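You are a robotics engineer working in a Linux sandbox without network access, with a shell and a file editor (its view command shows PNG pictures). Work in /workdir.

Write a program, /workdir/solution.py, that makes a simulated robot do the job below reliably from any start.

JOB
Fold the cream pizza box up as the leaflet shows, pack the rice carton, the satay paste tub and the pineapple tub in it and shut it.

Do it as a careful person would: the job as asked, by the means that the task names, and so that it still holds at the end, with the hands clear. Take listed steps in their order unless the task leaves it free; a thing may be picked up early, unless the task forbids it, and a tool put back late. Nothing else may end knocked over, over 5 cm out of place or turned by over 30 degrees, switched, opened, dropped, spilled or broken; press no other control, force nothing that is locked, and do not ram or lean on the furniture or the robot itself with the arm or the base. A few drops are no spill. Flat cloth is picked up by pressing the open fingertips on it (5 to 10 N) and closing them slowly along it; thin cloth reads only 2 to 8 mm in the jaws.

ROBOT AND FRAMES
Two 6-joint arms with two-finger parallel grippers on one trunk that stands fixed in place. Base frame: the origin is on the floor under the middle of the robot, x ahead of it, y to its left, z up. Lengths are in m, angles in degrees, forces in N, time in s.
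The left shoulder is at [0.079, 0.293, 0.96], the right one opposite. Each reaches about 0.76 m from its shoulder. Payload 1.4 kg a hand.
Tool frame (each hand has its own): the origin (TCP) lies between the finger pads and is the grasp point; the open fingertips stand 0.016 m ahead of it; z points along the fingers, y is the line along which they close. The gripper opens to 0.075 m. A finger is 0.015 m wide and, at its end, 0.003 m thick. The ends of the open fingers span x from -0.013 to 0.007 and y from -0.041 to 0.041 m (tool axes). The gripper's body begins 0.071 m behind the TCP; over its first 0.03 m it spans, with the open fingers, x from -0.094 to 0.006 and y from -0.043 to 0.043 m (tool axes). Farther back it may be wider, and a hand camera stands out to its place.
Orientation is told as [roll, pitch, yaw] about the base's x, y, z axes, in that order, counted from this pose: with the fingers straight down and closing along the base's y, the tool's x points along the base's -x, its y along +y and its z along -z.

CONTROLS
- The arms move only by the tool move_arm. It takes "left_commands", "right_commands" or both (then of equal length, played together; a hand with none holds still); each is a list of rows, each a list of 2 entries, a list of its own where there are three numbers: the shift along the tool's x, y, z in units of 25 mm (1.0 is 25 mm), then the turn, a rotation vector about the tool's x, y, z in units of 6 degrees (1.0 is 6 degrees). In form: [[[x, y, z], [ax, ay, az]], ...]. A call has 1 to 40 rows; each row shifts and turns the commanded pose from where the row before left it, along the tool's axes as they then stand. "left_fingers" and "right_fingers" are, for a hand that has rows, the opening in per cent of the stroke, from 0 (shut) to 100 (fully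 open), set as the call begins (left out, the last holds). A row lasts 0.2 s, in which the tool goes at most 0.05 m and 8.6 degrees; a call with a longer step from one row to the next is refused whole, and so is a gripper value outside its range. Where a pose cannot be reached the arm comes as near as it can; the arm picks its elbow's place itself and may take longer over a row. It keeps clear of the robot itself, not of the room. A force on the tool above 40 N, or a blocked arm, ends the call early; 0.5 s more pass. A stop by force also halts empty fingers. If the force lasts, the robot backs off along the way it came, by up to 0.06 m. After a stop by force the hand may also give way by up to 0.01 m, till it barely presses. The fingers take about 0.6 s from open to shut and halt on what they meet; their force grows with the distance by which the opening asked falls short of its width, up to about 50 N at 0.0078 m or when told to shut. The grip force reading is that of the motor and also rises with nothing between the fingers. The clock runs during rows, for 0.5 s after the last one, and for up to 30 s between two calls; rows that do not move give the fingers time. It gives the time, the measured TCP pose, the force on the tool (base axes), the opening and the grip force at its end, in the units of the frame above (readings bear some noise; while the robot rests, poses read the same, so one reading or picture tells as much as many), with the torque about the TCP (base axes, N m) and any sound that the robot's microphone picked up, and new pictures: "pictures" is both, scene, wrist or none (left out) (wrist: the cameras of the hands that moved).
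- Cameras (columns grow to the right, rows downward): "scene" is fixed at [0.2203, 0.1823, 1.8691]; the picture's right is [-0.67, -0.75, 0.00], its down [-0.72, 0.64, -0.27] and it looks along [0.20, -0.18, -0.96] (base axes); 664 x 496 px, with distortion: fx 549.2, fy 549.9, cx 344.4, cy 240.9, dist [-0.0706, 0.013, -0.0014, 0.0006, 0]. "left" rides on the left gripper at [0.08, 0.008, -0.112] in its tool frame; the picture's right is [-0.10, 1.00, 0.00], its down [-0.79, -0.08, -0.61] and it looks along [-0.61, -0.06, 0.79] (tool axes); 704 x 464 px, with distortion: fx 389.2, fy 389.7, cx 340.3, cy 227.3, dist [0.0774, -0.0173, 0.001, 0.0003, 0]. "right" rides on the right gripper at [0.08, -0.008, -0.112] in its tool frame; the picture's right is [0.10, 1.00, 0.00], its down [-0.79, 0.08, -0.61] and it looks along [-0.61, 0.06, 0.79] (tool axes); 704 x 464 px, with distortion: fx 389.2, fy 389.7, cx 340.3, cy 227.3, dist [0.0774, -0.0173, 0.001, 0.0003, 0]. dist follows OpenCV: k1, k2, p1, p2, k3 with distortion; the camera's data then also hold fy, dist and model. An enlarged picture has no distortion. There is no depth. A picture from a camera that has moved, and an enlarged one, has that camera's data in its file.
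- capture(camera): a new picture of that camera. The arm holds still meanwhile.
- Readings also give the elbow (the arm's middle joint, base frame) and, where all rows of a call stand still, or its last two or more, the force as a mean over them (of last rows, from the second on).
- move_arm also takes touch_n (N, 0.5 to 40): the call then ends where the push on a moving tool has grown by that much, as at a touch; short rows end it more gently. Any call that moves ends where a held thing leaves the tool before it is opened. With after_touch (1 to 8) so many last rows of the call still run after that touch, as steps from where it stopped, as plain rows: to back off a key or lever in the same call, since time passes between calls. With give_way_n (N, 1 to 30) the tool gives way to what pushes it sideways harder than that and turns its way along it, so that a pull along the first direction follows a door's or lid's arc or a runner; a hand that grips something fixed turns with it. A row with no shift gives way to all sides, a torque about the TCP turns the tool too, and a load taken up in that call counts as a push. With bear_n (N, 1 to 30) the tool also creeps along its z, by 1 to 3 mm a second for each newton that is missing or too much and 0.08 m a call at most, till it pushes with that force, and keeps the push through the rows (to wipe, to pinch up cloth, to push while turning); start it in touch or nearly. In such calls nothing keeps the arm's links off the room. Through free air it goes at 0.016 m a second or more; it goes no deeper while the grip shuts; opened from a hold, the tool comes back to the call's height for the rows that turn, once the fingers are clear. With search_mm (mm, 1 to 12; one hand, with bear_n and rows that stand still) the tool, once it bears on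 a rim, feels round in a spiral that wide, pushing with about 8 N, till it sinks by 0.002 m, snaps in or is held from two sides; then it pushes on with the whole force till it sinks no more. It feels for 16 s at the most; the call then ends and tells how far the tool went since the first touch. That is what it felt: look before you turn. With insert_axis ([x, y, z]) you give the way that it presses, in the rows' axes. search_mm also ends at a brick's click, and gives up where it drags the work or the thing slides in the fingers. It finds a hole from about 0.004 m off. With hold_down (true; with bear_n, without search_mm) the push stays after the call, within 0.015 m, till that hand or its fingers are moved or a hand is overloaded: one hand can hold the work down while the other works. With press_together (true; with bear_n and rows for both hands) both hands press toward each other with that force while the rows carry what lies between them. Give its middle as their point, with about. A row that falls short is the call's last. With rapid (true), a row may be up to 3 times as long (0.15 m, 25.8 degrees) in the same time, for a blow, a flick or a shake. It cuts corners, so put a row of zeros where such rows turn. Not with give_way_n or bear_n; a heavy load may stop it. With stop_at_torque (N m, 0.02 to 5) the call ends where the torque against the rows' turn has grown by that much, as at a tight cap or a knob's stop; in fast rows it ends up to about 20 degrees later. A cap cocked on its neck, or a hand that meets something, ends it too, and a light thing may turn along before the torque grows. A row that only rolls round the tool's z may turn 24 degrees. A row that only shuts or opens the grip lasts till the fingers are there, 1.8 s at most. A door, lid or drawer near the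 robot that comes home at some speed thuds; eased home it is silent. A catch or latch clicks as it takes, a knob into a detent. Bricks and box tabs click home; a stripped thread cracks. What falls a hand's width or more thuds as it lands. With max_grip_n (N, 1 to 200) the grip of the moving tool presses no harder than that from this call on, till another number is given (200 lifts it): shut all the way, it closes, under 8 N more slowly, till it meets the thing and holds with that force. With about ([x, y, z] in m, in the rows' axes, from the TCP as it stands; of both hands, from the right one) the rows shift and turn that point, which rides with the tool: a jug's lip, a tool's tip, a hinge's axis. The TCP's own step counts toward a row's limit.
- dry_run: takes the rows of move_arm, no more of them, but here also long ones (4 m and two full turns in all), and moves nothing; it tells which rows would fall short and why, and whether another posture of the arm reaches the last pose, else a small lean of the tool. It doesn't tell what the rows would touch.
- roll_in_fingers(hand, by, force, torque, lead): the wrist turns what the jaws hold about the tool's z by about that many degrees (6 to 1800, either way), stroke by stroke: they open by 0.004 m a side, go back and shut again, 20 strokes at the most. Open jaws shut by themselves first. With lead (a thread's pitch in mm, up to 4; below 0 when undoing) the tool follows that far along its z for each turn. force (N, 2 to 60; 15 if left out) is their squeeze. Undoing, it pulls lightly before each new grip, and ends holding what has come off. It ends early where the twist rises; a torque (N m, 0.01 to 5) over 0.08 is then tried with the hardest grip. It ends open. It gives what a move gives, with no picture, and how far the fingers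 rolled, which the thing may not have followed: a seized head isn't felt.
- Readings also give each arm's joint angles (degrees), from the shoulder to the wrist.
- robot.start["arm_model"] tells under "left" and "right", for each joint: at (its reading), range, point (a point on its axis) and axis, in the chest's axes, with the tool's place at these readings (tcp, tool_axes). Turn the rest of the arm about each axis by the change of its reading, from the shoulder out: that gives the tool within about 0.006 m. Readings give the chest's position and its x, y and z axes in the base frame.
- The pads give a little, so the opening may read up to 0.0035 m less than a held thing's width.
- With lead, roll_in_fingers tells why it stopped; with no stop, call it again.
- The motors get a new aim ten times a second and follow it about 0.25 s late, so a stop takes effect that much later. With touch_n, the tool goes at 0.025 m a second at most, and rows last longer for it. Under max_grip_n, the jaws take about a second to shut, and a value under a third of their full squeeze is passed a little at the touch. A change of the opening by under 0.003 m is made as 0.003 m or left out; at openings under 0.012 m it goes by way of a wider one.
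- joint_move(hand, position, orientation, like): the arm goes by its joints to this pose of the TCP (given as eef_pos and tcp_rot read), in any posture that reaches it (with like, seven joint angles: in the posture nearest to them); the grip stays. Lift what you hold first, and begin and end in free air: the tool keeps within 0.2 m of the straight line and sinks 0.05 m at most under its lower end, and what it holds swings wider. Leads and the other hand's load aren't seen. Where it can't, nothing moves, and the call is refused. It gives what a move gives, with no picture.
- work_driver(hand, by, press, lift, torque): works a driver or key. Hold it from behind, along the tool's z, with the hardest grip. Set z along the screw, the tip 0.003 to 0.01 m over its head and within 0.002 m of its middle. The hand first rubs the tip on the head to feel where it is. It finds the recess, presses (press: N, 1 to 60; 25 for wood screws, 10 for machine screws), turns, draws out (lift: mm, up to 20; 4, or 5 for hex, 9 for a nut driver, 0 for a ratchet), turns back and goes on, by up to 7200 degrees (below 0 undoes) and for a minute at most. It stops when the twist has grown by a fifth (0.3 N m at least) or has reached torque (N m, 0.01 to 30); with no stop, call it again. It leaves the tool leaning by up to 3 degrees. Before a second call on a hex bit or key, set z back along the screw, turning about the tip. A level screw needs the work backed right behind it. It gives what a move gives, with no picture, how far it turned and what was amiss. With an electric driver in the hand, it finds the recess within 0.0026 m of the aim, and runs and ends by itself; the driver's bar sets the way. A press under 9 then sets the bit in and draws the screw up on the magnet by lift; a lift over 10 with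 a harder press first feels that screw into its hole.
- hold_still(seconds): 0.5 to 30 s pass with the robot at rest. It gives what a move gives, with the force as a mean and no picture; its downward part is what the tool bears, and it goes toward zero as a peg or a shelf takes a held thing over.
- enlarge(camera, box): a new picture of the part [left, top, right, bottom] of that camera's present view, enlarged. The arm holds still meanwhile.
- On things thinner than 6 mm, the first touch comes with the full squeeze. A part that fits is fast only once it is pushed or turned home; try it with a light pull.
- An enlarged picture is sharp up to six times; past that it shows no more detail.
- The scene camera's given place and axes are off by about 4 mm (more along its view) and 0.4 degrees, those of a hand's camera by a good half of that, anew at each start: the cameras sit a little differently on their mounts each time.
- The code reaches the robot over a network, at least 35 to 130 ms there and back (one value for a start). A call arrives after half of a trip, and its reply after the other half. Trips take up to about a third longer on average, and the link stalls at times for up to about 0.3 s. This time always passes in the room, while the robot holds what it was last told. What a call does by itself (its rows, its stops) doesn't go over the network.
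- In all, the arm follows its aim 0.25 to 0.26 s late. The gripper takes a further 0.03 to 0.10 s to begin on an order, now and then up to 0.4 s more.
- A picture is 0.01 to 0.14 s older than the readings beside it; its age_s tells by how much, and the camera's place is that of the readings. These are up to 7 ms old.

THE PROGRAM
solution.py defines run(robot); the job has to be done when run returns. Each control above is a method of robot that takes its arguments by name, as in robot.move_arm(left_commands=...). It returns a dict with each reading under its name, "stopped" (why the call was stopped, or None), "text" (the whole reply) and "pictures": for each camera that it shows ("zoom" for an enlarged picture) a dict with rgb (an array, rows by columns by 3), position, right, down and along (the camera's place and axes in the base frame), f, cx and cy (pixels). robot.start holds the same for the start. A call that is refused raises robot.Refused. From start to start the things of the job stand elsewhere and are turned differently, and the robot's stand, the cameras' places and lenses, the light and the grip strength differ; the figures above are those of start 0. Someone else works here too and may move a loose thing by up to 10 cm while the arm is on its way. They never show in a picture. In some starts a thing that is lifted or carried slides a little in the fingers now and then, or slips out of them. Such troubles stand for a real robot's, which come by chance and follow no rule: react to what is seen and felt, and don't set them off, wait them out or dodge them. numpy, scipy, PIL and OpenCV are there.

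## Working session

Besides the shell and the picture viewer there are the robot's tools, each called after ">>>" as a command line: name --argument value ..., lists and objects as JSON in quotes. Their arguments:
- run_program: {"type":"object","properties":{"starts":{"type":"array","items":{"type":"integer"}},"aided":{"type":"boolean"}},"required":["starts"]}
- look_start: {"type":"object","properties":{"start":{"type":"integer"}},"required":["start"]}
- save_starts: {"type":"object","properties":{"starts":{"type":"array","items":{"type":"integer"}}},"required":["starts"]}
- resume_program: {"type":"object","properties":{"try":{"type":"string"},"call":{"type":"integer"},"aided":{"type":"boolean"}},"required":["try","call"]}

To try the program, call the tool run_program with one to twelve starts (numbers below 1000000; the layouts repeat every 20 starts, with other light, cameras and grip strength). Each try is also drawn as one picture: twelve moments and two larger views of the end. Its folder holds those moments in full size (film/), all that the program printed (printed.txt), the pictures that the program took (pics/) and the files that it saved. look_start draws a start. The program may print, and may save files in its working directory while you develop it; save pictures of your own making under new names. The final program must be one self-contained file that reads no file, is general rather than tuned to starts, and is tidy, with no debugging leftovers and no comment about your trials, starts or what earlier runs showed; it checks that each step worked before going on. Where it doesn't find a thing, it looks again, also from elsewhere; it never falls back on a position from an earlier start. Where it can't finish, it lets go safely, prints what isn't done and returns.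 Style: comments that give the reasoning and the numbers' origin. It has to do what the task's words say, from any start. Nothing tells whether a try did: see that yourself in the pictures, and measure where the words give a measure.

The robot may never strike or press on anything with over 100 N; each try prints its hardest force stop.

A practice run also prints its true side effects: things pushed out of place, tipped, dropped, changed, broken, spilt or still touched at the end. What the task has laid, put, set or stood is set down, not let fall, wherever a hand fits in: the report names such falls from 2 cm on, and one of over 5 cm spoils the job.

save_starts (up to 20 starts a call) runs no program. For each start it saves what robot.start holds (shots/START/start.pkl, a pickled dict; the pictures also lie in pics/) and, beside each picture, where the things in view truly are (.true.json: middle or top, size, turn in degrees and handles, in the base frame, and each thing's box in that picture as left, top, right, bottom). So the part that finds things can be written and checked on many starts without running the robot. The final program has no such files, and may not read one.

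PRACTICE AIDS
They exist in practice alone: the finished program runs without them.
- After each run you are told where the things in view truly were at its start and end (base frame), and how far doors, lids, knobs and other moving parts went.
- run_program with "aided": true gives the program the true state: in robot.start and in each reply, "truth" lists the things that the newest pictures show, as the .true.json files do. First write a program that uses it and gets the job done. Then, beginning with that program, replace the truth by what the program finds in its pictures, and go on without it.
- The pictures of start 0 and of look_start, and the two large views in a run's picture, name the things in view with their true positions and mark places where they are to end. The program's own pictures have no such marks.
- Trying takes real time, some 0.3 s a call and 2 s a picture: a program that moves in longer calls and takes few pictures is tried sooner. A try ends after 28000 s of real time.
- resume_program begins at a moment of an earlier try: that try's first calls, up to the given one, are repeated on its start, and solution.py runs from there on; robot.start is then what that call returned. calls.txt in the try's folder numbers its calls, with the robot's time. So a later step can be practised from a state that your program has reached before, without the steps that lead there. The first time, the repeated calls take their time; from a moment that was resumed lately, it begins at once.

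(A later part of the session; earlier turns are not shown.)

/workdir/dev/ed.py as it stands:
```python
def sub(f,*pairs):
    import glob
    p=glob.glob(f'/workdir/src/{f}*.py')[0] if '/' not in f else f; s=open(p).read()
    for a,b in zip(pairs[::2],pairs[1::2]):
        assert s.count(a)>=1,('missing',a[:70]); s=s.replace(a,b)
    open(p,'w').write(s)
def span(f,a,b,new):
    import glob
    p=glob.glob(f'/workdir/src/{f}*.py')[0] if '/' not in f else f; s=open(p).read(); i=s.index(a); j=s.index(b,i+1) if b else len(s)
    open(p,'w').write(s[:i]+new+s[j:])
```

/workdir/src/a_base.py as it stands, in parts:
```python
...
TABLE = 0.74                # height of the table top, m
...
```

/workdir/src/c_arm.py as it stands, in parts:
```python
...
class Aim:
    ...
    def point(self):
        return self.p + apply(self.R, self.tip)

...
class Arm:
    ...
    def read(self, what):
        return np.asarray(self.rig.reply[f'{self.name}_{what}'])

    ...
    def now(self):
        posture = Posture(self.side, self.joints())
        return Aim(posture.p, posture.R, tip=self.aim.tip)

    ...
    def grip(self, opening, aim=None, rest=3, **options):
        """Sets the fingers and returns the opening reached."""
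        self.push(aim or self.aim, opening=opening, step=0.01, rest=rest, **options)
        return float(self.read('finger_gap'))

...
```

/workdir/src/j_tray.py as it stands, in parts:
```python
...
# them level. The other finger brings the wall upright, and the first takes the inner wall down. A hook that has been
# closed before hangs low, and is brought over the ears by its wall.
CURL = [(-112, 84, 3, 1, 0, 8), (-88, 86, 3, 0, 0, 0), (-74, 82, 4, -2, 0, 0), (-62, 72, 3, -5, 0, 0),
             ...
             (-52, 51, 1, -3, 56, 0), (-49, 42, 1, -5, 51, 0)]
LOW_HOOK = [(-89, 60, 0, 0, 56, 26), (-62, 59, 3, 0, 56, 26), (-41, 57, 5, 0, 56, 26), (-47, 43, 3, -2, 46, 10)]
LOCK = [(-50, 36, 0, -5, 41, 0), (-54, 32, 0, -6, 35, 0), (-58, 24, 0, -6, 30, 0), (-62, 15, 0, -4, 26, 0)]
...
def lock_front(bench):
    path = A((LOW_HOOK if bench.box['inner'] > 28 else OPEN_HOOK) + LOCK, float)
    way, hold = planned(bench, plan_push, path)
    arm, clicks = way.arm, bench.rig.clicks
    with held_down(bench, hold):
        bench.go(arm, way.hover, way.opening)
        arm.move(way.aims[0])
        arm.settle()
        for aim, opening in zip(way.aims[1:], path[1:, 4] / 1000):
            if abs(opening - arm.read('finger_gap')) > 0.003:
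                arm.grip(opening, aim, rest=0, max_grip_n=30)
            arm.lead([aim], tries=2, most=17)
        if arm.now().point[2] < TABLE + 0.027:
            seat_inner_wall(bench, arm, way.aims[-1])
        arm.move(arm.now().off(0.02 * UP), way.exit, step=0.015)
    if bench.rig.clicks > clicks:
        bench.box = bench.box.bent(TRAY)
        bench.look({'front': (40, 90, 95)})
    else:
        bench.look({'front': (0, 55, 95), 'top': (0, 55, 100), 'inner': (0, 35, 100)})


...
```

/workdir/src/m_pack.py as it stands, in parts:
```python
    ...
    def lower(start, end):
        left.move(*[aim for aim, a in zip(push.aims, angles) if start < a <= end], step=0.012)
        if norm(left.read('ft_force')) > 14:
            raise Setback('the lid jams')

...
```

>>> resume_program --try "075_start0" --call 597 --aided true

```text
start 0: the program ran to its end; ended at 992 s after 297 calls; force stops 0; side effects: none; picture: runs/076_start0/film.png
truly, at the start (base frame, m): cream pizza box middle [0.525, 0.201, 0.742], turned 5.0 degrees; rice carton middle [0.539, -0.101, 0.764], turned -34.0 degrees; cream pizza box inside top [0.525, 0.203, 0.743], turned 5.0 degrees; satay paste tub middle [0.441, -0.244, 0.765], turned -34.0 degrees; pineapple tub middle [0.489, -0.174, 0.765], turned -34.0 degrees; cream pizza box left side middle [0.422, 0.191, 0.742], turned to -0.0 degrees (shut 90.0, open 0.0); cream pizza box left front ear middle [0.432, 0.08, 0.742], turned to 0.0 degrees (shut 90.0, open 0.0); cream pizza box left back ear middle [0.412, 0.3, 0.742], turned to -0.0 degrees (shut 90.0, open 0.0); cream pizza box front wall middle [0.535, 0.092, 0.742], turned to -0.0 degrees (shut 90.0, open 0.0); cream pizza box back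 wall middle [0.515, 0.31, 0.742], turned to -0.0 degrees (shut 90.0, open 0.0); cream pizza box wall top middle [0.538, 0.066, 0.742], turned to 0.0 degrees (shut 90.0, open 0.0); cream pizza box left lid wing middle [0.411, 0.408, 0.741], turned to 0.0 degrees (shut 90.0, open 0.0); cream pizza box inner wall middle [0.54, 0.041, 0.742], turned to 0.0 degrees (shut 90.0, open 0.0); cream pizza box lid middle [0.506, 0.413, 0.741], turned to 0.0 degrees (shut 90.0, open 0.0); cream pizza box right side middle [0.629, 0.211, 0.742], turned to -0.0 degrees (shut 90.0, open 0.0); cream pizza box right front ear middle [0.639, 0.099, 0.742], turned to 0.0 degrees (shut 90.0, open 0.0)
truly, at the end (base frame, m): cream pizza box middle [0.418, 0.157, 0.741], turned -6.0 degrees; rice carton middle [0.539, -0.101, 0.764], turned -34.0 degrees; cream pizza box inside top [0.419, 0.159, 0.743], turned -6.0 degrees; satay paste tub middle [0.441, -0.244, 0.765], turned -34.0 degrees; pineapple tub middle [0.489, -0.174, 0.765], turned -34.0 degrees; cream pizza box left back ear middle [0.369, 0.246, 0.766], turned to 88.7 degrees (shut 90.0, open 0.0); cream pizza box left side middle [0.335, 0.166, 0.764], turned to 84.5 degrees (shut 90.0, open 0.0); cream pizza box left front ear middle [0.355, 0.079, 0.767], turned to 87.9 degrees (shut 90.0, open 0.0); cream pizza box wall top middle [0.407, 0.045, 0.781], turned to 56.0 degrees (shut 90.0, open 0.0); cream pizza box inner wall middle [0.409, 0.067, 0.792], turned to 50.9 degrees (shut 90.0, open 0.0); cream pizza box back wall middle [0.429, 0.266, 0.742], turned to 1.4 degrees (shut 90.0, open 0.0); cream pizza box front wall middle [0.408, 0.058, 0.76], turned to 53.4 degrees (shut 90.0, open 0.0); cream pizza box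 right back ear middle [0.486, 0.233, 0.768], turned to 91.8 degrees (shut 90.0, open 0.0); cream pizza box left lid wing middle [0.346, 0.382, 0.743], turned to 0.9 degrees (shut 90.0, open 0.0); cream pizza box lid middle [0.44, 0.369, 0.742], turned to -1.7 degrees (shut 90.0, open 0.0); cream pizza box right side middle [0.503, 0.149, 0.764], turned to 81.2 degrees (shut 90.0, open 0.0)
truly, parts that move: cream pizza box left side turns from 90 (shut) to 0 (open) degrees: -0 at the start, -0 to 90.2 on the way, 84.5 at the end; cream pizza box left front ear turns from 90 (shut) to 0 (open) degrees: 0 at the start, 0 to 118 on the way, 87.9 at the end; cream pizza box left back ear turns from 90 (shut) to 0 (open) degrees: -0 at the start, -0 to 88.9 on the way, 88.7 at the end; cream pizza box front wall turns from 90 (shut) to 0 (open) degrees: -0 at the start, -0 to 92 on the way, 53.4 at the end; cream pizza box back wall turns from 90 (shut) to 0 (open) degrees: -0 at the start, -0 to 1.5 on the way, 1.4 at the end; cream pizza box wall top turns from 90 (shut) to 0 (open) degrees: 0 at the start, 0 to 98.4 on the way, 56 at the end; cream pizza box left lid wing turns from 90 (shut) to 0 (open) degrees: 0 at the start, 0 to 1.1 on the way, 0.9 at the end; cream pizza box inner wall turns from 90 (shut) to 0 (open) degrees: 0 at the start, 0 to 89.7 on the way, 50.9 at the end
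```

```bash
cd /workdir; dev/lg 076 | cut -c1-200; dev/fl 076 600 710 | cut -c1-130 | head -24
```

```text
===== 076_start0

[597 774] lock_front  -> 412,158,-7 F53 T56 I51 s-86 fe-88 be-89 s+81 fe+85 be+92
[669 831] lock_front  -> 412,159,-6
[744 888] lock_front  -> 413,159,-6
[819 940] lock_front  -> 413,160,-6
[894 991] Traceback (most recent call last):    File "solution.py", line 2609, in run
    File "solution.py", line 2452, in fold_tray
    File "solution.py", line 2425, in insist
    raise GiveUp(what)
    <run_path>.GiveUp: locking the front wall

[894 991] END real 325 cpu 14 mem 181 true [0.413 0.16 -5.755 0.] F53 T56 I51 L-2 s-84 fe-88 be-89 s+81 fe+86 be+92
603 l [0 55 11]>[3 57 12]F[1 0 2] @412,157,-7 F54 T57 I52 B2 L-2 s-86 fe-88 be-89 s+82 fe+85 be+92
618 r [-10 -85 47]>[-6 -73 59]F[-1 -3 2]  F74 T53 I49 fe+93
622 r [-10 -63 45]>[-4 -58 61]F[-2 -10 5]  F92 T48 I47 fe-112 s+84 fe+104
626 r [-10 -71 39]>[-4 -62 52]F[-1 -4 6]  fe-100 fe+96
632 r [-10 -71 36]>[-3 -70 46]F[-1 -1 8]  F85 T52 I52 fe-89 fe+89
638 r [-10 -72 32]>[-5 -72 46]F[-1 -2 10]  T54
642 r [-10 -72 28]>[-4 -73 45]F[-3 -4 14]  I54
644 r [-10 -74 24]>[-5 -74 45]F[-1 -2 12]  T56
650 r [-10 -76 15]>[-3 -76 46]F[-2 0 15]  F87
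654 r [-10 -76 13]>[-4 -72 44]F[-3 -2 23]  F91 T54 I52 fe-94 fe+95
656 r [-10 -76 105]>[-10 -77 98]F[-2 -2 -0]  F53 T56 fe-88 s+81 fe+85
658 l [0 54 33]>[-3 55 27]F[-1 0 -1]  B0
693 r [-10 -85 47]>[-8 -71 61]F[-2 -4 2]  F77 T51 I48 fe+98
697 r [-10 -63 45]>[-8 -58 62]F[-1 -7 6]  F92 T47 fe-116 s+83 fe+107
699 r [-10 -63 45]>[-8 -57 61]F[-3 -8 9]  I46 fe-118
701 r [-10 -71 39]>[-7 -61 52]F[-3 -5 5] @412,159,-7 fe-101 fe+97
705 r [-10 -69 38]>[-8 -61 51]F[-3 -5 8]  fe-99
707 r [-10 -71 36]>[-8 -69 46]F[-2 -4 8]  F85 T54 I52 fe-89 fe+89
```

```bash
cd /workdir; cat > /tmp/e.py <<'E'
exec(open('/workdir/dev/ed.py').read())
span('j_','LOW_HOOK = ','LOCK = ','''LOW_HOOK = [(-80, 64, 0, 0, 56, 0), (-78, 55, 0, -2, 56, 0), (-63, 50, 2, -4, 56, 0), (-52, 41, 2, -5, 56, 0)]
''')
sub('j_','''closed before hangs low, and is brought over the ears by its wall.''','''closed before hangs lower.''',"box['inner'] > 28","box['inner'] > 33",
'''            if abs(opening - arm.read('finger_gap')) > 0.003:
                arm.grip(opening, aim, rest=0, max_grip_n=30)
''','''            if opening < 0.04 and arm.now().point[2] > TABLE + 0.044:       # the outer finger would land on the wall
                break
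            if abs(opening - arm.read('finger_gap')) > 0.003:
                arm.grip(opening, aim, rest=0, max_grip_n=30)
''')
E
python3 /tmp/e.py && dev/mk cheat=1 from=075_start0:597 until=3 film=lock_front
```

```text
2618 lines
```

>>> resume_program --try "075_start0" --call 597 --aided true

```text
start 0: the program ran to its end; ended at 1089 s after 390 calls; force stops 0; side effects: none; picture: runs/077_start0/film.png
truly, at the start (base frame, m): cream pizza box middle [0.525, 0.201, 0.742], turned 5.0 degrees; rice carton middle [0.539, -0.101, 0.764], turned -34.0 degrees; cream pizza box inside top [0.525, 0.203, 0.743], turned 5.0 degrees; satay paste tub middle [0.441, -0.244, 0.765], turned -34.0 degrees; pineapple tub middle [0.489, -0.174, 0.765], turned -34.0 degrees; cream pizza box left side middle [0.422, 0.191, 0.742], turned to -0.0 degrees (shut 90.0, open 0.0); cream pizza box left front ear middle [0.432, 0.08, 0.742], turned to 0.0 degrees (shut 90.0, open 0.0); cream pizza box left back ear middle [0.412, 0.3, 0.742], turned to -0.0 degrees (shut 90.0, open 0.0); cream pizza box front wall middle [0.535, 0.092, 0.742], turned to -0.0 degrees (shut 90.0, open 0.0); cream pizza box back wall middle [0.515, 0.31, 0.742], turned to -0.0 degrees (shut 90.0, open 0.0); cream pizza box wall top middle [0.538, 0.066, 0.742], turned to 0.0 degrees (shut 90.0, open 0.0); cream pizza box left lid wing middle [0.411, 0.408, 0.741], turned to 0.0 degrees (shut 90.0, open 0.0); cream pizza box inner wall middle [0.54, 0.041, 0.742], turned to 0.0 degrees (shut 90.0, open 0.0); cream pizza box lid middle [0.506, 0.413, 0.741], turned to 0.0 degrees (shut 90.0, open 0.0); cream pizza box right side middle [0.629, 0.211, 0.742], turned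 to -0.0 degrees (shut 90.0, open 0.0); cream pizza box right front ear middle [0.639, 0.099, 0.742], turned to 0.0 degrees (shut 90.0, open 0.0)
truly, at the end (base frame, m): cream pizza box middle [0.414, 0.155, 0.741], turned -7.0 degrees; rice carton middle [0.539, -0.101, 0.764], turned -34.0 degrees; cream pizza box inside top [0.414, 0.157, 0.743], turned -7.0 degrees; satay paste tub middle [0.441, -0.244, 0.765], turned -34.0 degrees; pineapple tub middle [0.489, -0.174, 0.765], turned -34.0 degrees; cream pizza box left back ear middle [0.36, 0.246, 0.771], turned to 88.4 degrees (shut 90.0, open 0.0); cream pizza box inner wall middle [0.4, 0.036, 0.777], turned to 52.2 degrees (shut 90.0, open 0.0); cream pizza box wall top middle [0.398, 0.025, 0.755], turned to 58.1 degrees (shut 90.0, open 0.0); cream pizza box left side middle [0.326, 0.166, 0.763], turned to 70.4 degrees (shut 90.0, open 0.0); cream pizza box right front ear middle [0.466, 0.064, 0.772], turned to 87.3 degrees (shut 90.0, open 0.0); cream pizza box front wall middle [0.401, 0.047, 0.747], turned to 13.0 degrees (shut 90.0, open 0.0); cream pizza box back wall middle [0.427, 0.264, 0.742], turned to 2.5 degrees (shut 90.0, open 0.0); cream pizza box left front ear middle [0.342, 0.079, 0.772], turned to 87.7 degrees (shut 90.0, open 0.0); cream pizza box right back ear middle [0.489, 0.229, 0.771], turned to 91.4 degrees (shut 90.0, open 0.0); cream pizza box left lid wing middle [0.347, 0.381, 0.745], turned to 0.8 degrees (shut 90.0, open 0.0); rice kit board middle [0.489, -0.174, 0.744], turned -34.0 degrees
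truly, parts that move: cream pizza box left side turns from 90 (shut) to 0 (open) degrees: -0 at the start, -0 to 88.7 on the way, 70.4 at the end; cream pizza box left front ear turns from 90 (shut) to 0 (open) degrees: 0 at the start, 0 to 91 on the way, 87.7 at the end; cream pizza box left back ear turns from 90 (shut) to 0 (open) degrees: -0 at the start, -0 to 88.8 on the way, 88.4 at the end; cream pizza box front wall turns from 90 (shut) to 0 (open) degrees: -0 at the start, -0.4 to 79 on the way, 13 at the end; cream pizza box back wall turns from 90 (shut) to 0 (open) degrees: -0 at the start, -0 to 18.4 on the way, 2.5 at the end; cream pizza box wall top turns from 90 (shut) to 0 (open) degrees: 0 at the start, 0 to 99.1 on the way, 58.1 at the end; cream pizza box left lid wing turns from 90 (shut) to 0 (open) degrees: 0 at the start, 0 to 1 on the way, 0.8 at the end; cream pizza box inner wall turns from 90 (shut) to 0 (open) degrees: 0 at the start, 0 to 88.4 on the way, 52.2 at the end
```

```bash
cd /workdir; dev/lg 077 | cut -c1-200; dev/fl 077 604 710 | cut -c1-130 | head -24
```

```text
===== 077_start0

[597 774] lock_front  -> 410,158,-7 F44 T39 I52 B3 s-86 fe-88 be-88 s+81 fe+83 be+92
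[680 842] lock_front  -> 410,160,-7 F24 T50 fe-83
[783 928] lock_front  -> 410,159,-7 F12 T93 I85 s-75 fe-90 s+74 fe+88
[886 1010] lock_front  -> 409,158,-7 T58 I52 s-70 s+70
[987 1089] Traceback (most recent call last):    File "solution.py", line 2611, in run
    File "solution.py", line 2454, in fold_tray
    File "solution.py", line 2427, in insist
    raise GiveUp(what)
    <run_path>.GiveUp: locking the front wall

[987 1089] END real 435 cpu 15 mem 182 true [0.409 0.158 -7.129 0.] F13 T58 I52 B2 L-2 s-70 fe-88 be-88 s+70 fe+87 be+91
607 l [0 55 3]>[1 56 4]F[-1 -1 6] @412,157,-7 F54 T57 I52 L-2 s-86 fe-88 be-89 s+82 fe+85 be+92
609 l [0 55 3]>[1 54 3]F[0 1 14]  B2
619 r [-10 -106 54]>[-11 -107 56]F[1 1 2]  fe+87
621 r [-10 -90 48]>[-11 -83 47]F[-1 -2 2]  F79 s+90 fe+115
625 r [-10 -79 38]>[-11 -72 39]F[-1 -5 1]  F68 s+83 fe+94
627 r [-10 -79 38]>[-15 -81 26]F[-1 -4 1]  F59 fe+87
629 r [-10 -70 36]>[-16 -87 22]F[2 1 2]  T42 I67 fe+85
635 r [-10 -72 32]>[-16 -88 21]F[1 0 4]  T34 I76
637 r [-10 -72 28]>[-16 -89 21]F[0 -1 4]  fe+83
643 r [-10 -73 20]>[-16 -89 20]F[1 -1 8]  F57
651 r [-10 -75 13]>[-16 -90 20]F[0 -1 11]  F55 T36
653 r [-5 -77 13]>[-10 -91 21]F[0 -2 5]  T34 I79
661 r [-6 -77 13]>[-10 -90 22]F[-2 -5 4]  T32
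663 r [-6 -82 19]>[-8 -87 26]F[0 -1 -2]  F60 T27 s+81
665 r [-6 -82 19]>[-10 -90 23]F[0 0 2]  F56 T30
667 r [-11 -116 101]>[-14 -110 77]F[-1 2 -7] @414,165,-6 F47 T21 L0 B18
669 l [2 35 64]>[0 38 59]F[0 1 -1] @412,165,-7 T26 L3 B8
671 r [-9 -137 100]>[-6 -134 99]F[2 3 1] @412,168,-6 F37 L9 B15
673 r [-7 -224 175]>[-4 -223 180]F[1 0 2] @410,158,-7 F44 T39 I52 L0 B3
708 r [-10 -90 48]>[-13 -89 41]F[-1 -3 2]  T45
710 r [-10 -90 48]>[-12 -87 44]F[-1 -1 0]  F47
```

```bash
cd /workdir; cat > /tmp/e.py <<'E'
exec(open('/workdir/dev/ed.py').read())
span('j_','LOW_HOOK = ','LOCK = ','''LOW_HOOK = [(-90, 55, 0, 0, 56, 24), (-78, 53, 0, -2, 56, 24), (-64, 51, 1, -2, 56, 24), (-46, 44, 2, -3, 56, 24),
            (-48, 40, 2, -4, 47, 12)]
''')
sub('j_','''closed before hangs lower.''','''closed before hangs low, and is brought over the ears by its wall.''')
E
python3 /tmp/e.py && dev/mk cheat=1 from=074_start0:494 film=seat_inner,raise_lid,fold_wing,fold_flap,rock_tray,shut
```

```text
2619 lines
```

>>> resume_program --try "074_start0" --call 494 --aided true

```text
start 0: the program ran to its end; ended at 1032 s after 224 calls; force stops 0; side effects: none; picture: runs/078_start0/film.png
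truly, at the start (base frame, m): cream pizza box middle [0.525, 0.201, 0.742], turned 5.0 degrees; rice carton middle [0.539, -0.101, 0.764], turned -34.0 degrees; cream pizza box inside top [0.525, 0.203, 0.743], turned 5.0 degrees; satay paste tub middle [0.441, -0.244, 0.765], turned -34.0 degrees; pineapple tub middle [0.489, -0.174, 0.765], turned -34.0 degrees; cream pizza box left side middle [0.422, 0.191, 0.742], turned to -0.0 degrees (shut 90.0, open 0.0); cream pizza box left front ear middle [0.432, 0.08, 0.742], turned to 0.0 degrees (shut 90.0, open 0.0); cream pizza box left back ear middle [0.412, 0.3, 0.742], turned to -0.0 degrees (shut 90.0, open 0.0); cream pizza box front wall middle [0.535, 0.092, 0.742], turned to -0.0 degrees (shut 90.0, open 0.0); cream pizza box back wall middle [0.515, 0.31, 0.742], turned to -0.0 degrees (shut 90.0, open 0.0); cream pizza box wall top middle [0.538, 0.066, 0.742], turned to 0.0 degrees (shut 90.0, open 0.0); cream pizza box left lid wing middle [0.411, 0.408, 0.741], turned to 0.0 degrees (shut 90.0, open 0.0); cream pizza box inner wall middle [0.54, 0.041, 0.742], turned to 0.0 degrees (shut 90.0, open 0.0); cream pizza box lid middle [0.506, 0.413, 0.741], turned to 0.0 degrees (shut 90.0, open 0.0); cream pizza box right side middle [0.629, 0.211, 0.742], turned to -0.0 degrees (shut 90.0, open 0.0); cream pizza box right front ear middle [0.639, 0.099, 0.742], turned to 0.0 degrees (shut 90.0, open 0.0)
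truly, at the end (base frame, m): cream pizza box middle [0.408, 0.084, 0.741], turned -6.0 degrees; rice carton middle [0.539, -0.101, 0.764], turned -34.0 degrees; cream pizza box inside top [0.408, 0.086, 0.743], turned -6.0 degrees; satay paste tub middle [0.441, -0.244, 0.765], turned -34.0 degrees; pineapple tub middle [0.489, -0.174, 0.765], turned -34.0 degrees; cream pizza box left lid wing middle [0.336, 0.304, 0.779], turned to 1.0 degrees (shut 90.0, open 0.0); cream pizza box lid flap middle [0.44, 0.386, 0.806], turned to 0.1 degrees (shut 90.0, open 0.0); cream pizza box lid middle [0.43, 0.291, 0.778], turned to -1.8 degrees (shut 90.0, open 0.0); cream pizza box wall top middle [0.399, 0.001, 0.787], turned to 83.0 degrees (shut 90.0, open 0.0); cream pizza box left back ear middle [0.361, 0.174, 0.764], turned to 88.6 degrees (shut 90.0, open 0.0); cream pizza box back wall middle [0.419, 0.192, 0.748], turned to 18.0 degrees (shut 90.0, open 0.0); cream pizza box right lid wing middle [0.524, 0.284, 0.779], turned to 1.0 degrees (shut 90.0, open 0.0); cream pizza box inner wall middle [0.399, 0.005, 0.765], turned to 96.0 degrees (shut 90.0, open 0.0); cream pizza box front wall middle [0.399, -0.002, 0.764], turned to 89.4 degrees (shut 90.0, open 0.0); cream pizza box right side middle [0.489, 0.076, 0.764], turned to 88.8 degrees (shut 90.0, open 0.0); cream pizza box right back ear middle [0.473, 0.161, 0.764], turned to 91.2 degrees (shut 90.0, open 0.0)
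truly, parts that move: cream pizza box left side turns from 90 (shut) to 0 (open) degrees: -0 at the start, -0 to 90.5 on the way, 89.6 at the end; cream pizza box left front ear turns from 90 (shut) to 0 (open) degrees: 0 at the start, 0 to 95.7 on the way, 89.6 at the end; cream pizza box left back ear turns from 90 (shut) to 0 (open) degrees: -0 at the start, -0 to 90 on the way, 88.6 at the end; cream pizza box front wall turns from 90 (shut) to 0 (open) degrees: -0 at the start, -0 to 90.8 on the way, 89.4 at the end; cream pizza box back wall turns from 90 (shut) to 0 (open) degrees: -0 at the start, -0 to 55.2 on the way, 18 at the end; cream pizza box wall top turns from 90 (shut) to 0 (open) degrees: 0 at the start, 0 to 98.4 on the way, 83 at the end; cream pizza box left lid wing turns from 90 (shut) to 0 (open) degrees: 0 at the start, 0 to 1.1 on the way, 1 at the end; cream pizza box inner wall turns from 90 (shut) to 0 (open) degrees: 0 at the start, 0 to 110.7 on the way, 96 at the end
raising the lid: an arm fell short of its way
raising the lid: an arm fell short of its way
raising the lid: the front wall was out of reach
raising the lid: the front wall was out of reach
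```

```bash
cd /workdir; dev/lg 078 | cut -c1-200 | head -50; dev/fl 078 494 590 | cut -c1-130 | head -14
```

```text
===== 078_start0

[494 684] lock_front
[537 735] ~ fold_tray/lock_front/seat_inner_wall/grip/push/play None ['heard: click, click']  -> 412,158,-7 F89 T83 I96 s-89 fe-90 be-89 s+89 fe+90 be+92
[559 764] rock_tray back  -> 411,158,-7 B20
[592 799] raise_lid
[592 799] take_tray
[592 799] slide [0.4 0.08 -4. 0.]
[602 837] ~ fold_lid/raise_lid/held_plan/take_tray/bring/slide/play None ['left short: row 3 (row 3: the arm would meet the other arm; short by 0.006 m and 0.0 degrees)']
[603 837] !! raising the lid: an arm fell short of its way
[603 837] back_off  -> 414,174,-7
[615 853] raise_lid
[615 853] take_tray
[615 853] slide [0.4 0.08 -4. 0.]
[625 892] ~ fold_lid/raise_lid/held_plan/take_tray/bring/slide/play None ['left short: row 5 (row 5: the arm would meet the other arm; short by 0.007 m and 0.0 degrees)']
[626 892] !! raising the lid: an arm fell short of its way
[626 892] back_off  -> 412,165,-6
[637 905] raise_lid
[637 905] take_tray
[637 905] slide [0.4 0.08 -4. 0.]
[647 944] ~ fold_lid/raise_lid/held_plan/take_tray/bring/slide/play None ['left short: row 6 (row 6: the arm would meet the other arm; short by 0.004 m and 0.0 degrees)']
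[649 945] ~ fold_lid/raise_lid/held_plan/take_tray/bring/slide/lead/push/play None ['left short: row 1 (row 1: the arm would meet the other arm; short by 0.004 m and 0.0 degrees)']  -> 408,125,-6
[666 958] slide [0.4 0.08 -4. 0.]  -> 403,87,-6
[694 980] !! raising the lid: the front wall was out of reach
[694 980] back_off
[697 984] ~ fold_lid/back_off/play None ['left short: row 6 (row 6: joint 4 at its end (1 is at the shoulder); short by 0.006 m and 0.0 degrees)']  -> 403,87,-6
[707 994] raise_lid
[707 994] take_tray
[707 994] !! raising the lid: the front wall was out of reach
[707 994] back_off  -> 403,87,-6
[718 1032] Traceback (most recent call last):    File "solution.py", line 2612, in run
    File "solution.py", line 2461, in fold_lid
    File "solution.py", line 2428, in insist
    raise GiveUp(what)
    <run_path>.GiveUp: raising the lid

[718 1032] END real 418 cpu 130 mem 189 true [0.403 0.087 -6.129 0.] F89 T83 I96 B18 L-2 s-90 fe-90 be-89 s+89 fe+90 be+91
528 r [-5 -77 13]>[-3 -76 16]F[0 0 2] @412,158,-7 F88 T92 I65 L-2 s-89 fe-90 be-89 s+89 fe+90 be+92
530 r [-6 -82 19]>[-3 -82 18]F[0 1 -2]  F90 T69 I111
534 r [-6 -82 19]>[-7 -82 15]F[0 0 12]  T73 I107
536 r [-6 -82 19]>[-7 -82 14]F[0 0 10]  T79 I101
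538 r [-5 -82 19]>[-7 -83 9]F[0 1 8]  T81
542 r [-5 -82 19]>[-5 -86 11]F[1 0 -1]  I98
549 r [-5 -83 48]>[-8 -82 48]F[-1 1 17]  T83 I96
577 l [-56 -35 101]>[-56 -33 100]F[-1 -7 5] @420,232,-8 L0 B55
579 l [-56 83 20]>[-56 83 18]F[0 0 2] @411,158,-7 B21
```

```bash
cd /workdir; ls; ls src dev; wc -l src/*; cat dev/mk; cat dev/hook.py
```

```text
__pycache__
bak
dev
pics
runs
shots
solution.py
src
start0
v
dev:
L.py
R.py
V.py
arm.py
at
base.py
call
caps.pkl
caps.py
chk.py
cmd.py
dump.py
e1.py
e10.py
e11.py
e12.py
e13.py
e14.py
e15.py
e16.py
e17.py
e18.py
e19.py
e2.py
e20.py
e21.py
e22.py
e23.py
e24.py
e25.py
e26.py
e27.py
e28.py
e29.py
e3.py
e30.py
e31.py
e4.py
e5.py
e6.py
e7.py
e8.py
e9.py
ed.py
exe.py
fake.py
fl
hook.py
kin.py
lay.py
lg
lidp.py
mk
model.py
mont.py
mv.py
plan.py
pnp.py
rect.py
rect2.py
s1.py
top.py
vk.py
x_self.py
x_trunk.py

src:
a_base.py
b_box.py
c_arm.py
d_cam.py
e_cal.py
f_room.py
g_route.py
h_bench.py
i_ways.py
j_tray.py
k_place.py
l_lid.py
m_pack.py
n_run.py
   295 src/a_base.py
   147 src/b_box.py
   197 src/c_arm.py
   203 src/d_cam.py
    83 src/e_cal.py
   173 src/f_room.py
   105 src/g_route.py
   238 src/h_bench.py
   155 src/i_ways.py
   267 src/j_tray.py
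   123 src/k_place.py
   234 src/l_lid.py
   170 src/m_pack.py
    99 src/n_run.py
  2489 total
#!/usr/bin/env python3
# mk [cheat=1] [until=N] [from=NNN_startS:call] [plain=1]
import sys,glob,pickle,base64,py_compile
o=dict(a.split('=') for a in sys.argv[1:]); s=''.join(open(f).read() for f in sorted(glob.glob('/workdir/src/[a-y]_*.py')))
if not o.get('plain'):
    state=None
    if 'from' in o:
        d,c=o['from'].split(':'); d=glob.glob(f'/workdir/runs/{d}')[0]; f=open(d+'/rec.pkl','rb')
        while True:
            try: r=pickle.load(f)
            except EOFError: break
            if r['kind']=='state' and r['call']==int(c): state=base64.b64encode(r['data']).decode()
        assert state
    s+=open('/workdir/dev/hook.py').read()+f"CHEAT={o.get('cheat',0)}\nUNTIL={o.get('until',99)}\nSTATE={state!r}\nFILM={1 if o.get('film')=='1' else o.get('film',0)!r}\n"
    if 'extra' in o: s+=open(o['extra']).read()
open('/workdir/solution.py','w').write(s); py_compile.compile('/workdir/solution.py',doraise=True); print(len(s.splitlines()),'lines')


# ================================================================ development hook
import pickle,builtins,time,inspect,traceback,io,zlib,base64,resource
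TRUTH_NAME={'side-':'left side','side+':'right side','front':'front wall','top':'wall top','inner':'inner wall','back':'back wall','lid':'lid','flap':'lid flap',
 'front ear-':'left front ear','front ear+':'right front ear','back ear-':'left back ear','back ear+':'right back ear','wing-':'left lid wing','wing+':'right lid wing'}
SHORT={'side-':'s-','side+':'s+','front':'F','top':'T','inner':'I','back':'B','lid':'L','flap':'fl','front ear-':'fe-','front ear+':'fe+','back ear-':'be-','back ear+':'be+','wing-':'w-','wing+':'w+'}
np.set_printoptions(precision=3,suppress=True,linewidth=220)
def log(*a):
    with open('log.txt','a') as f: builtins.print(f'[{H.calls} {H.t:.0f}]',*a,file=f)
def print(*a): builtins.print(*a); log('!!',*a)
def where(): return '/'.join(f.function for f in inspect.stack(0)[::-1] if f.filename==inspect.currentframe().f_code.co_filename and f.function not in ('<lambda>','insist','bend_to','_play','move','run','_run','where','call','g','do_job','<listcomp>'))
class Hook:
    def __init__(s): s.calls=0; s.t=0; s.T={}; s.stamp={}; s.gauge=(np.eye(3),np.zeros(3)); s.stage=0; s.nviews=0; s.jump={}
    def note(s,r):
        s.t=r.get('t',s.t); t=r.get('truth')
        if t:
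            for x in (t['things'] if isinstance(t,dict) else t): s.T[x['name']]=x; s.stamp[x['name']]=s.calls
H=Hook()
class Proxy:
    def __init__(s,robot): s._r=robot; s.start=robot.start; s.Refused=robot.Refused; H.note(robot.start)
    def __getattr__(s,name):
        f=getattr(s._r,name)
        def call(**k):
            H.calls+=1
            r=f(**k); H.note(r)
            odd=[l for l in r.get('text','').splitlines() if l.startswith('heard') or 'short by' in l or 'out of reach' in l]
            if r.get('stopped') or odd: log('   ~',where(),r.get('stopped'),[o[:150] for o in odd])
            return r
        return call
def true_frame():
    b=H.T.get('cream pizza box')
    if not b: return None
    c,yaw,tilt=A(b['centre']),b['yaw'],b['tilt']
    P={n:A(H.T['cream pizza box '+TRUTH_NAME[n]]['pivot']) for n in ('side-','side+','front','back') if H.stamp.get('cream pizza box '+TRUTH_NAME[n],-9)>=H.stamp['cream pizza box']-0}
    if len(P)==4:
        u,v=P['side+']-P['side-'],P['back']-P['front']; y2=np.degrees(np.arctan2(u[1]-v[0],u[0]+v[1])); yaw+=np.clip((y2-yaw+180)%360-180,-.5,.5)
        tilt=np.degrees(np.arcsin(v[2]/norm(v))) if abs(v[2])>.0011 else 0
    F=Frame(0,0,yaw,tilt); return Frame(*(c-F.at(0,0,1.5))[:2],yaw,tilt)
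def gauged(F):
    R,o=H.gauge; return Frame(*(R@A([*F.place[:2],0])+o)[:2],F.place[2]+np.degrees(np.arctan2(R[1,0],R[0,0])),F.place[3])
def true_box():
    F=true_frame()
    return F and Box(gauged(F),{n:H.T.get('cream pizza box '+t,{}).get('now',0) for n,t in TRUTH_NAME.items()})
def true_item(name):
    t=H.T.get(name); return t and gauged(Frame(*t['centre'][:2],t['yaw']))
def show(box): return f"{box.frame.place} "+' '.join(f'{SHORT[n]}{box[n]:.0f}' for n in CREASES if abs(box[n])>=1.5)
def plain(box): return box and (box.frame.place,dict(box.angles))
def record(d):
    with open('rec.pkl','ab') as f: pickle.dump(d,f)
_take=Bench.take
def take(self,arm=None,of=None):
    v=_take(self,arm,of); v.call=H.calls; c=v.camera
    record(dict(kind='view',call=H.calls,name=arm.name if arm else 'scene' if of is None else 'zoom',lens={k:x for k,x in c.picture.items() if k!='rgb'},position=c.position,R=c.R,open=zlib.compress(np.packbits(v.open).tobytes()),tint=v.tint,tag=where(),box=plain(self.box),truth=plain(true_box()),q=v.shot.q,
        items={i.name:(true_item(i.name).place,H.T[i.name]['foot_top_z'],H.T[i.name]['tilt'],H.stamp[i.name]) for i in self.room.items if i.name in H.T}))
    return v
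Bench.take=take
_play=Rig._play
def play(self,poses,options):
    first={a.name:a.command for a in self.arms}; tag=where()
    try: return _play(self,poses,options)
    finally:
        call=H.calls; film=None
        if FILM and not tag.endswith('/go') and 'settle' not in tag and (FILM==1 or any(w in tag for w in FILM.split(','))):
            self.robot.capture(camera='scene'); film=plain(true_box()); B=true_box()
            log('     .',tag.split('/')[-1],*[f'{a.name[0]} aim {B.frame.local(a.aim.point).round()} now {B.frame.local(a.now().point).round()} F {(a.read("ft_force")@B.frame.R).round()}' for a in poses],show(B))
        record(dict(kind='move',call=call,tag=tag,first=first,poses={a.name:w for a,w in poses.items()},options=options,text=self.reply['text'] if 'short' in self.reply['text'] or self.reply['stopped'] else '',film=film,
            arms={a.name:dict(aim=a.aim.point,force=a.aim.force,now=a.now().point,q=a.joints(),ft=a.read('ft_force'),gap=a.read('finger_gap'),trim=a.trim) for a in self.arms}))
Rig._play=play
_cal=Bench.calibrate
def calibrate(self,count,rough):
    views=_cal(self,count,rough); F,G=true_frame(),self.box.frame
    if F:
        R=turn(UP,G.place[2]-F.place[2]); H.gauge=R,G.origin-R@F.origin
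    log('calibrated',len(self.sightings),'blank',G.place,'true',F and F.place); record(dict(kind='cal',call=H.calls,errors=[self.left.errors,self.right.errors,self.scene_errors],gauge=H.gauge,box=plain(self.box)))
    return views
Bench.calibrate=calibrate
_room=Bench.find_room
def find_room(self,views):
    _room(self,views); r=self.room; log('room edge',r.edge.place,'leaflet',r.leaflet.place,'board',r.board.place,[i.frame and i.frame.place for i in r.items],'true',[true_item(i.name) and true_item(i.name).place for i in r.items])
Bench.find_room=find_room
_spot=Bench.spot
def spot(self,item,view,*a):
    ok=_spot(self,item,view,*a); t=true_item(item.name); log('  spot',item.name,ok,item.frame and item.frame.place,'true',t and t.place,H.T.get(item.name,{}).get('foot_top_z'),H.T.get(item.name,{}).get('tilt'))
    if CHEAT and t: item.frame=t; return True
    return ok
Bench.spot=spot
_track=Bench.track
def track(self,views,box,doubts):
    T=true_box(); record(dict(kind='track',call=H.calls,views=[v.call for v in views],box=plain(box),doubts=doubts,truth=plain(T),tag=where(),held=bool(self.grip),stamp={n:H.stamp.get('cream pizza box '+t,-1) for n,t in TRUTH_NAME.items()}))
    if CHEAT: log('  true',show(T)); return T
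    t0=time.process_time(); got=_track(self,views,box,doubts)
    if T:
        d=got.frame.place-T.frame.place
        log('  true',show(T),f'| err {d[0]*1000:.1f} {d[1]*1000:.1f} {d[2]:.1f} {d[3]:.1f}',' '.join(f'{SHORT[n]}{got[n]-T[n]:+.0f}' for n in CREASES if abs(got[n]-T[n])>=3),f'cpu {time.process_time()-t0:.1f}')
    else: log('  seen',show(got))
    return got
Bench.track=track
class Pk(pickle.Pickler):
    def persistent_id(s,o):
        if isinstance(o,type) and globals().get(o.__name__) is o: return ('c',o.__name__)
        if isinstance(o,Proxy): return ('robot',)
        if isinstance(o,np.ndarray) and o.ndim==3 and o.dtype==np.uint8: return ('rgb',o.shape)
class Un(pickle.Unpickler):
    def persistent_load(s,i): return globals()[i[1]] if i[0]=='c' else s.robot if i[0]=='robot' else np.broadcast_to(np.uint8(0),i[1])
def save(bench):
    f=io.BytesIO(); Pk(f).dump((bench,H.__dict__)); record(dict(kind='state',call=H.calls,data=zlib.compress(f.getvalue())))
def timed(name):
    f=globals()[name]
    def g(bench,*a,**k):
        if name not in ('slide','carry','back_off','take_tray','let_go'): save(bench)
        return f(bench,*a,**k)
    globals()[name]=g
for nm in 'slide tip_blank raise_side fold_ear rock_tray curl_front lock_front raise_lid fold_wing fold_flap carry pack shut back_off take_tray let_go'.split(): timed(nm)
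def run(robot):
    robot=Proxy(robot); t0=time.time()
    if STATE:
        u=Un(io.BytesIO(zlib.decompress(base64.b64decode(STATE)))); u.robot=robot; bench,h=u.load(); H.__dict__.update(h); bench.rig.reply=robot.start; bench.__dict__.setdefault('guesses',[])
    else: bench=Bench(robot)
    try:
        for H.stage in range(H.stage,min(len(STAGES),UNTIL)):
            save(bench); log('STAGE',STAGES[H.stage].__name__); STAGES[H.stage](bench)
    except Exception:
        log(traceback.format_exc()[-1500:])
    log('END real',round(time.time()-t0),'cpu',round(time.process_time()),'mem',resource.getrusage(0).ru_maxrss//1000,'true',true_box() and show(true_box()))
```

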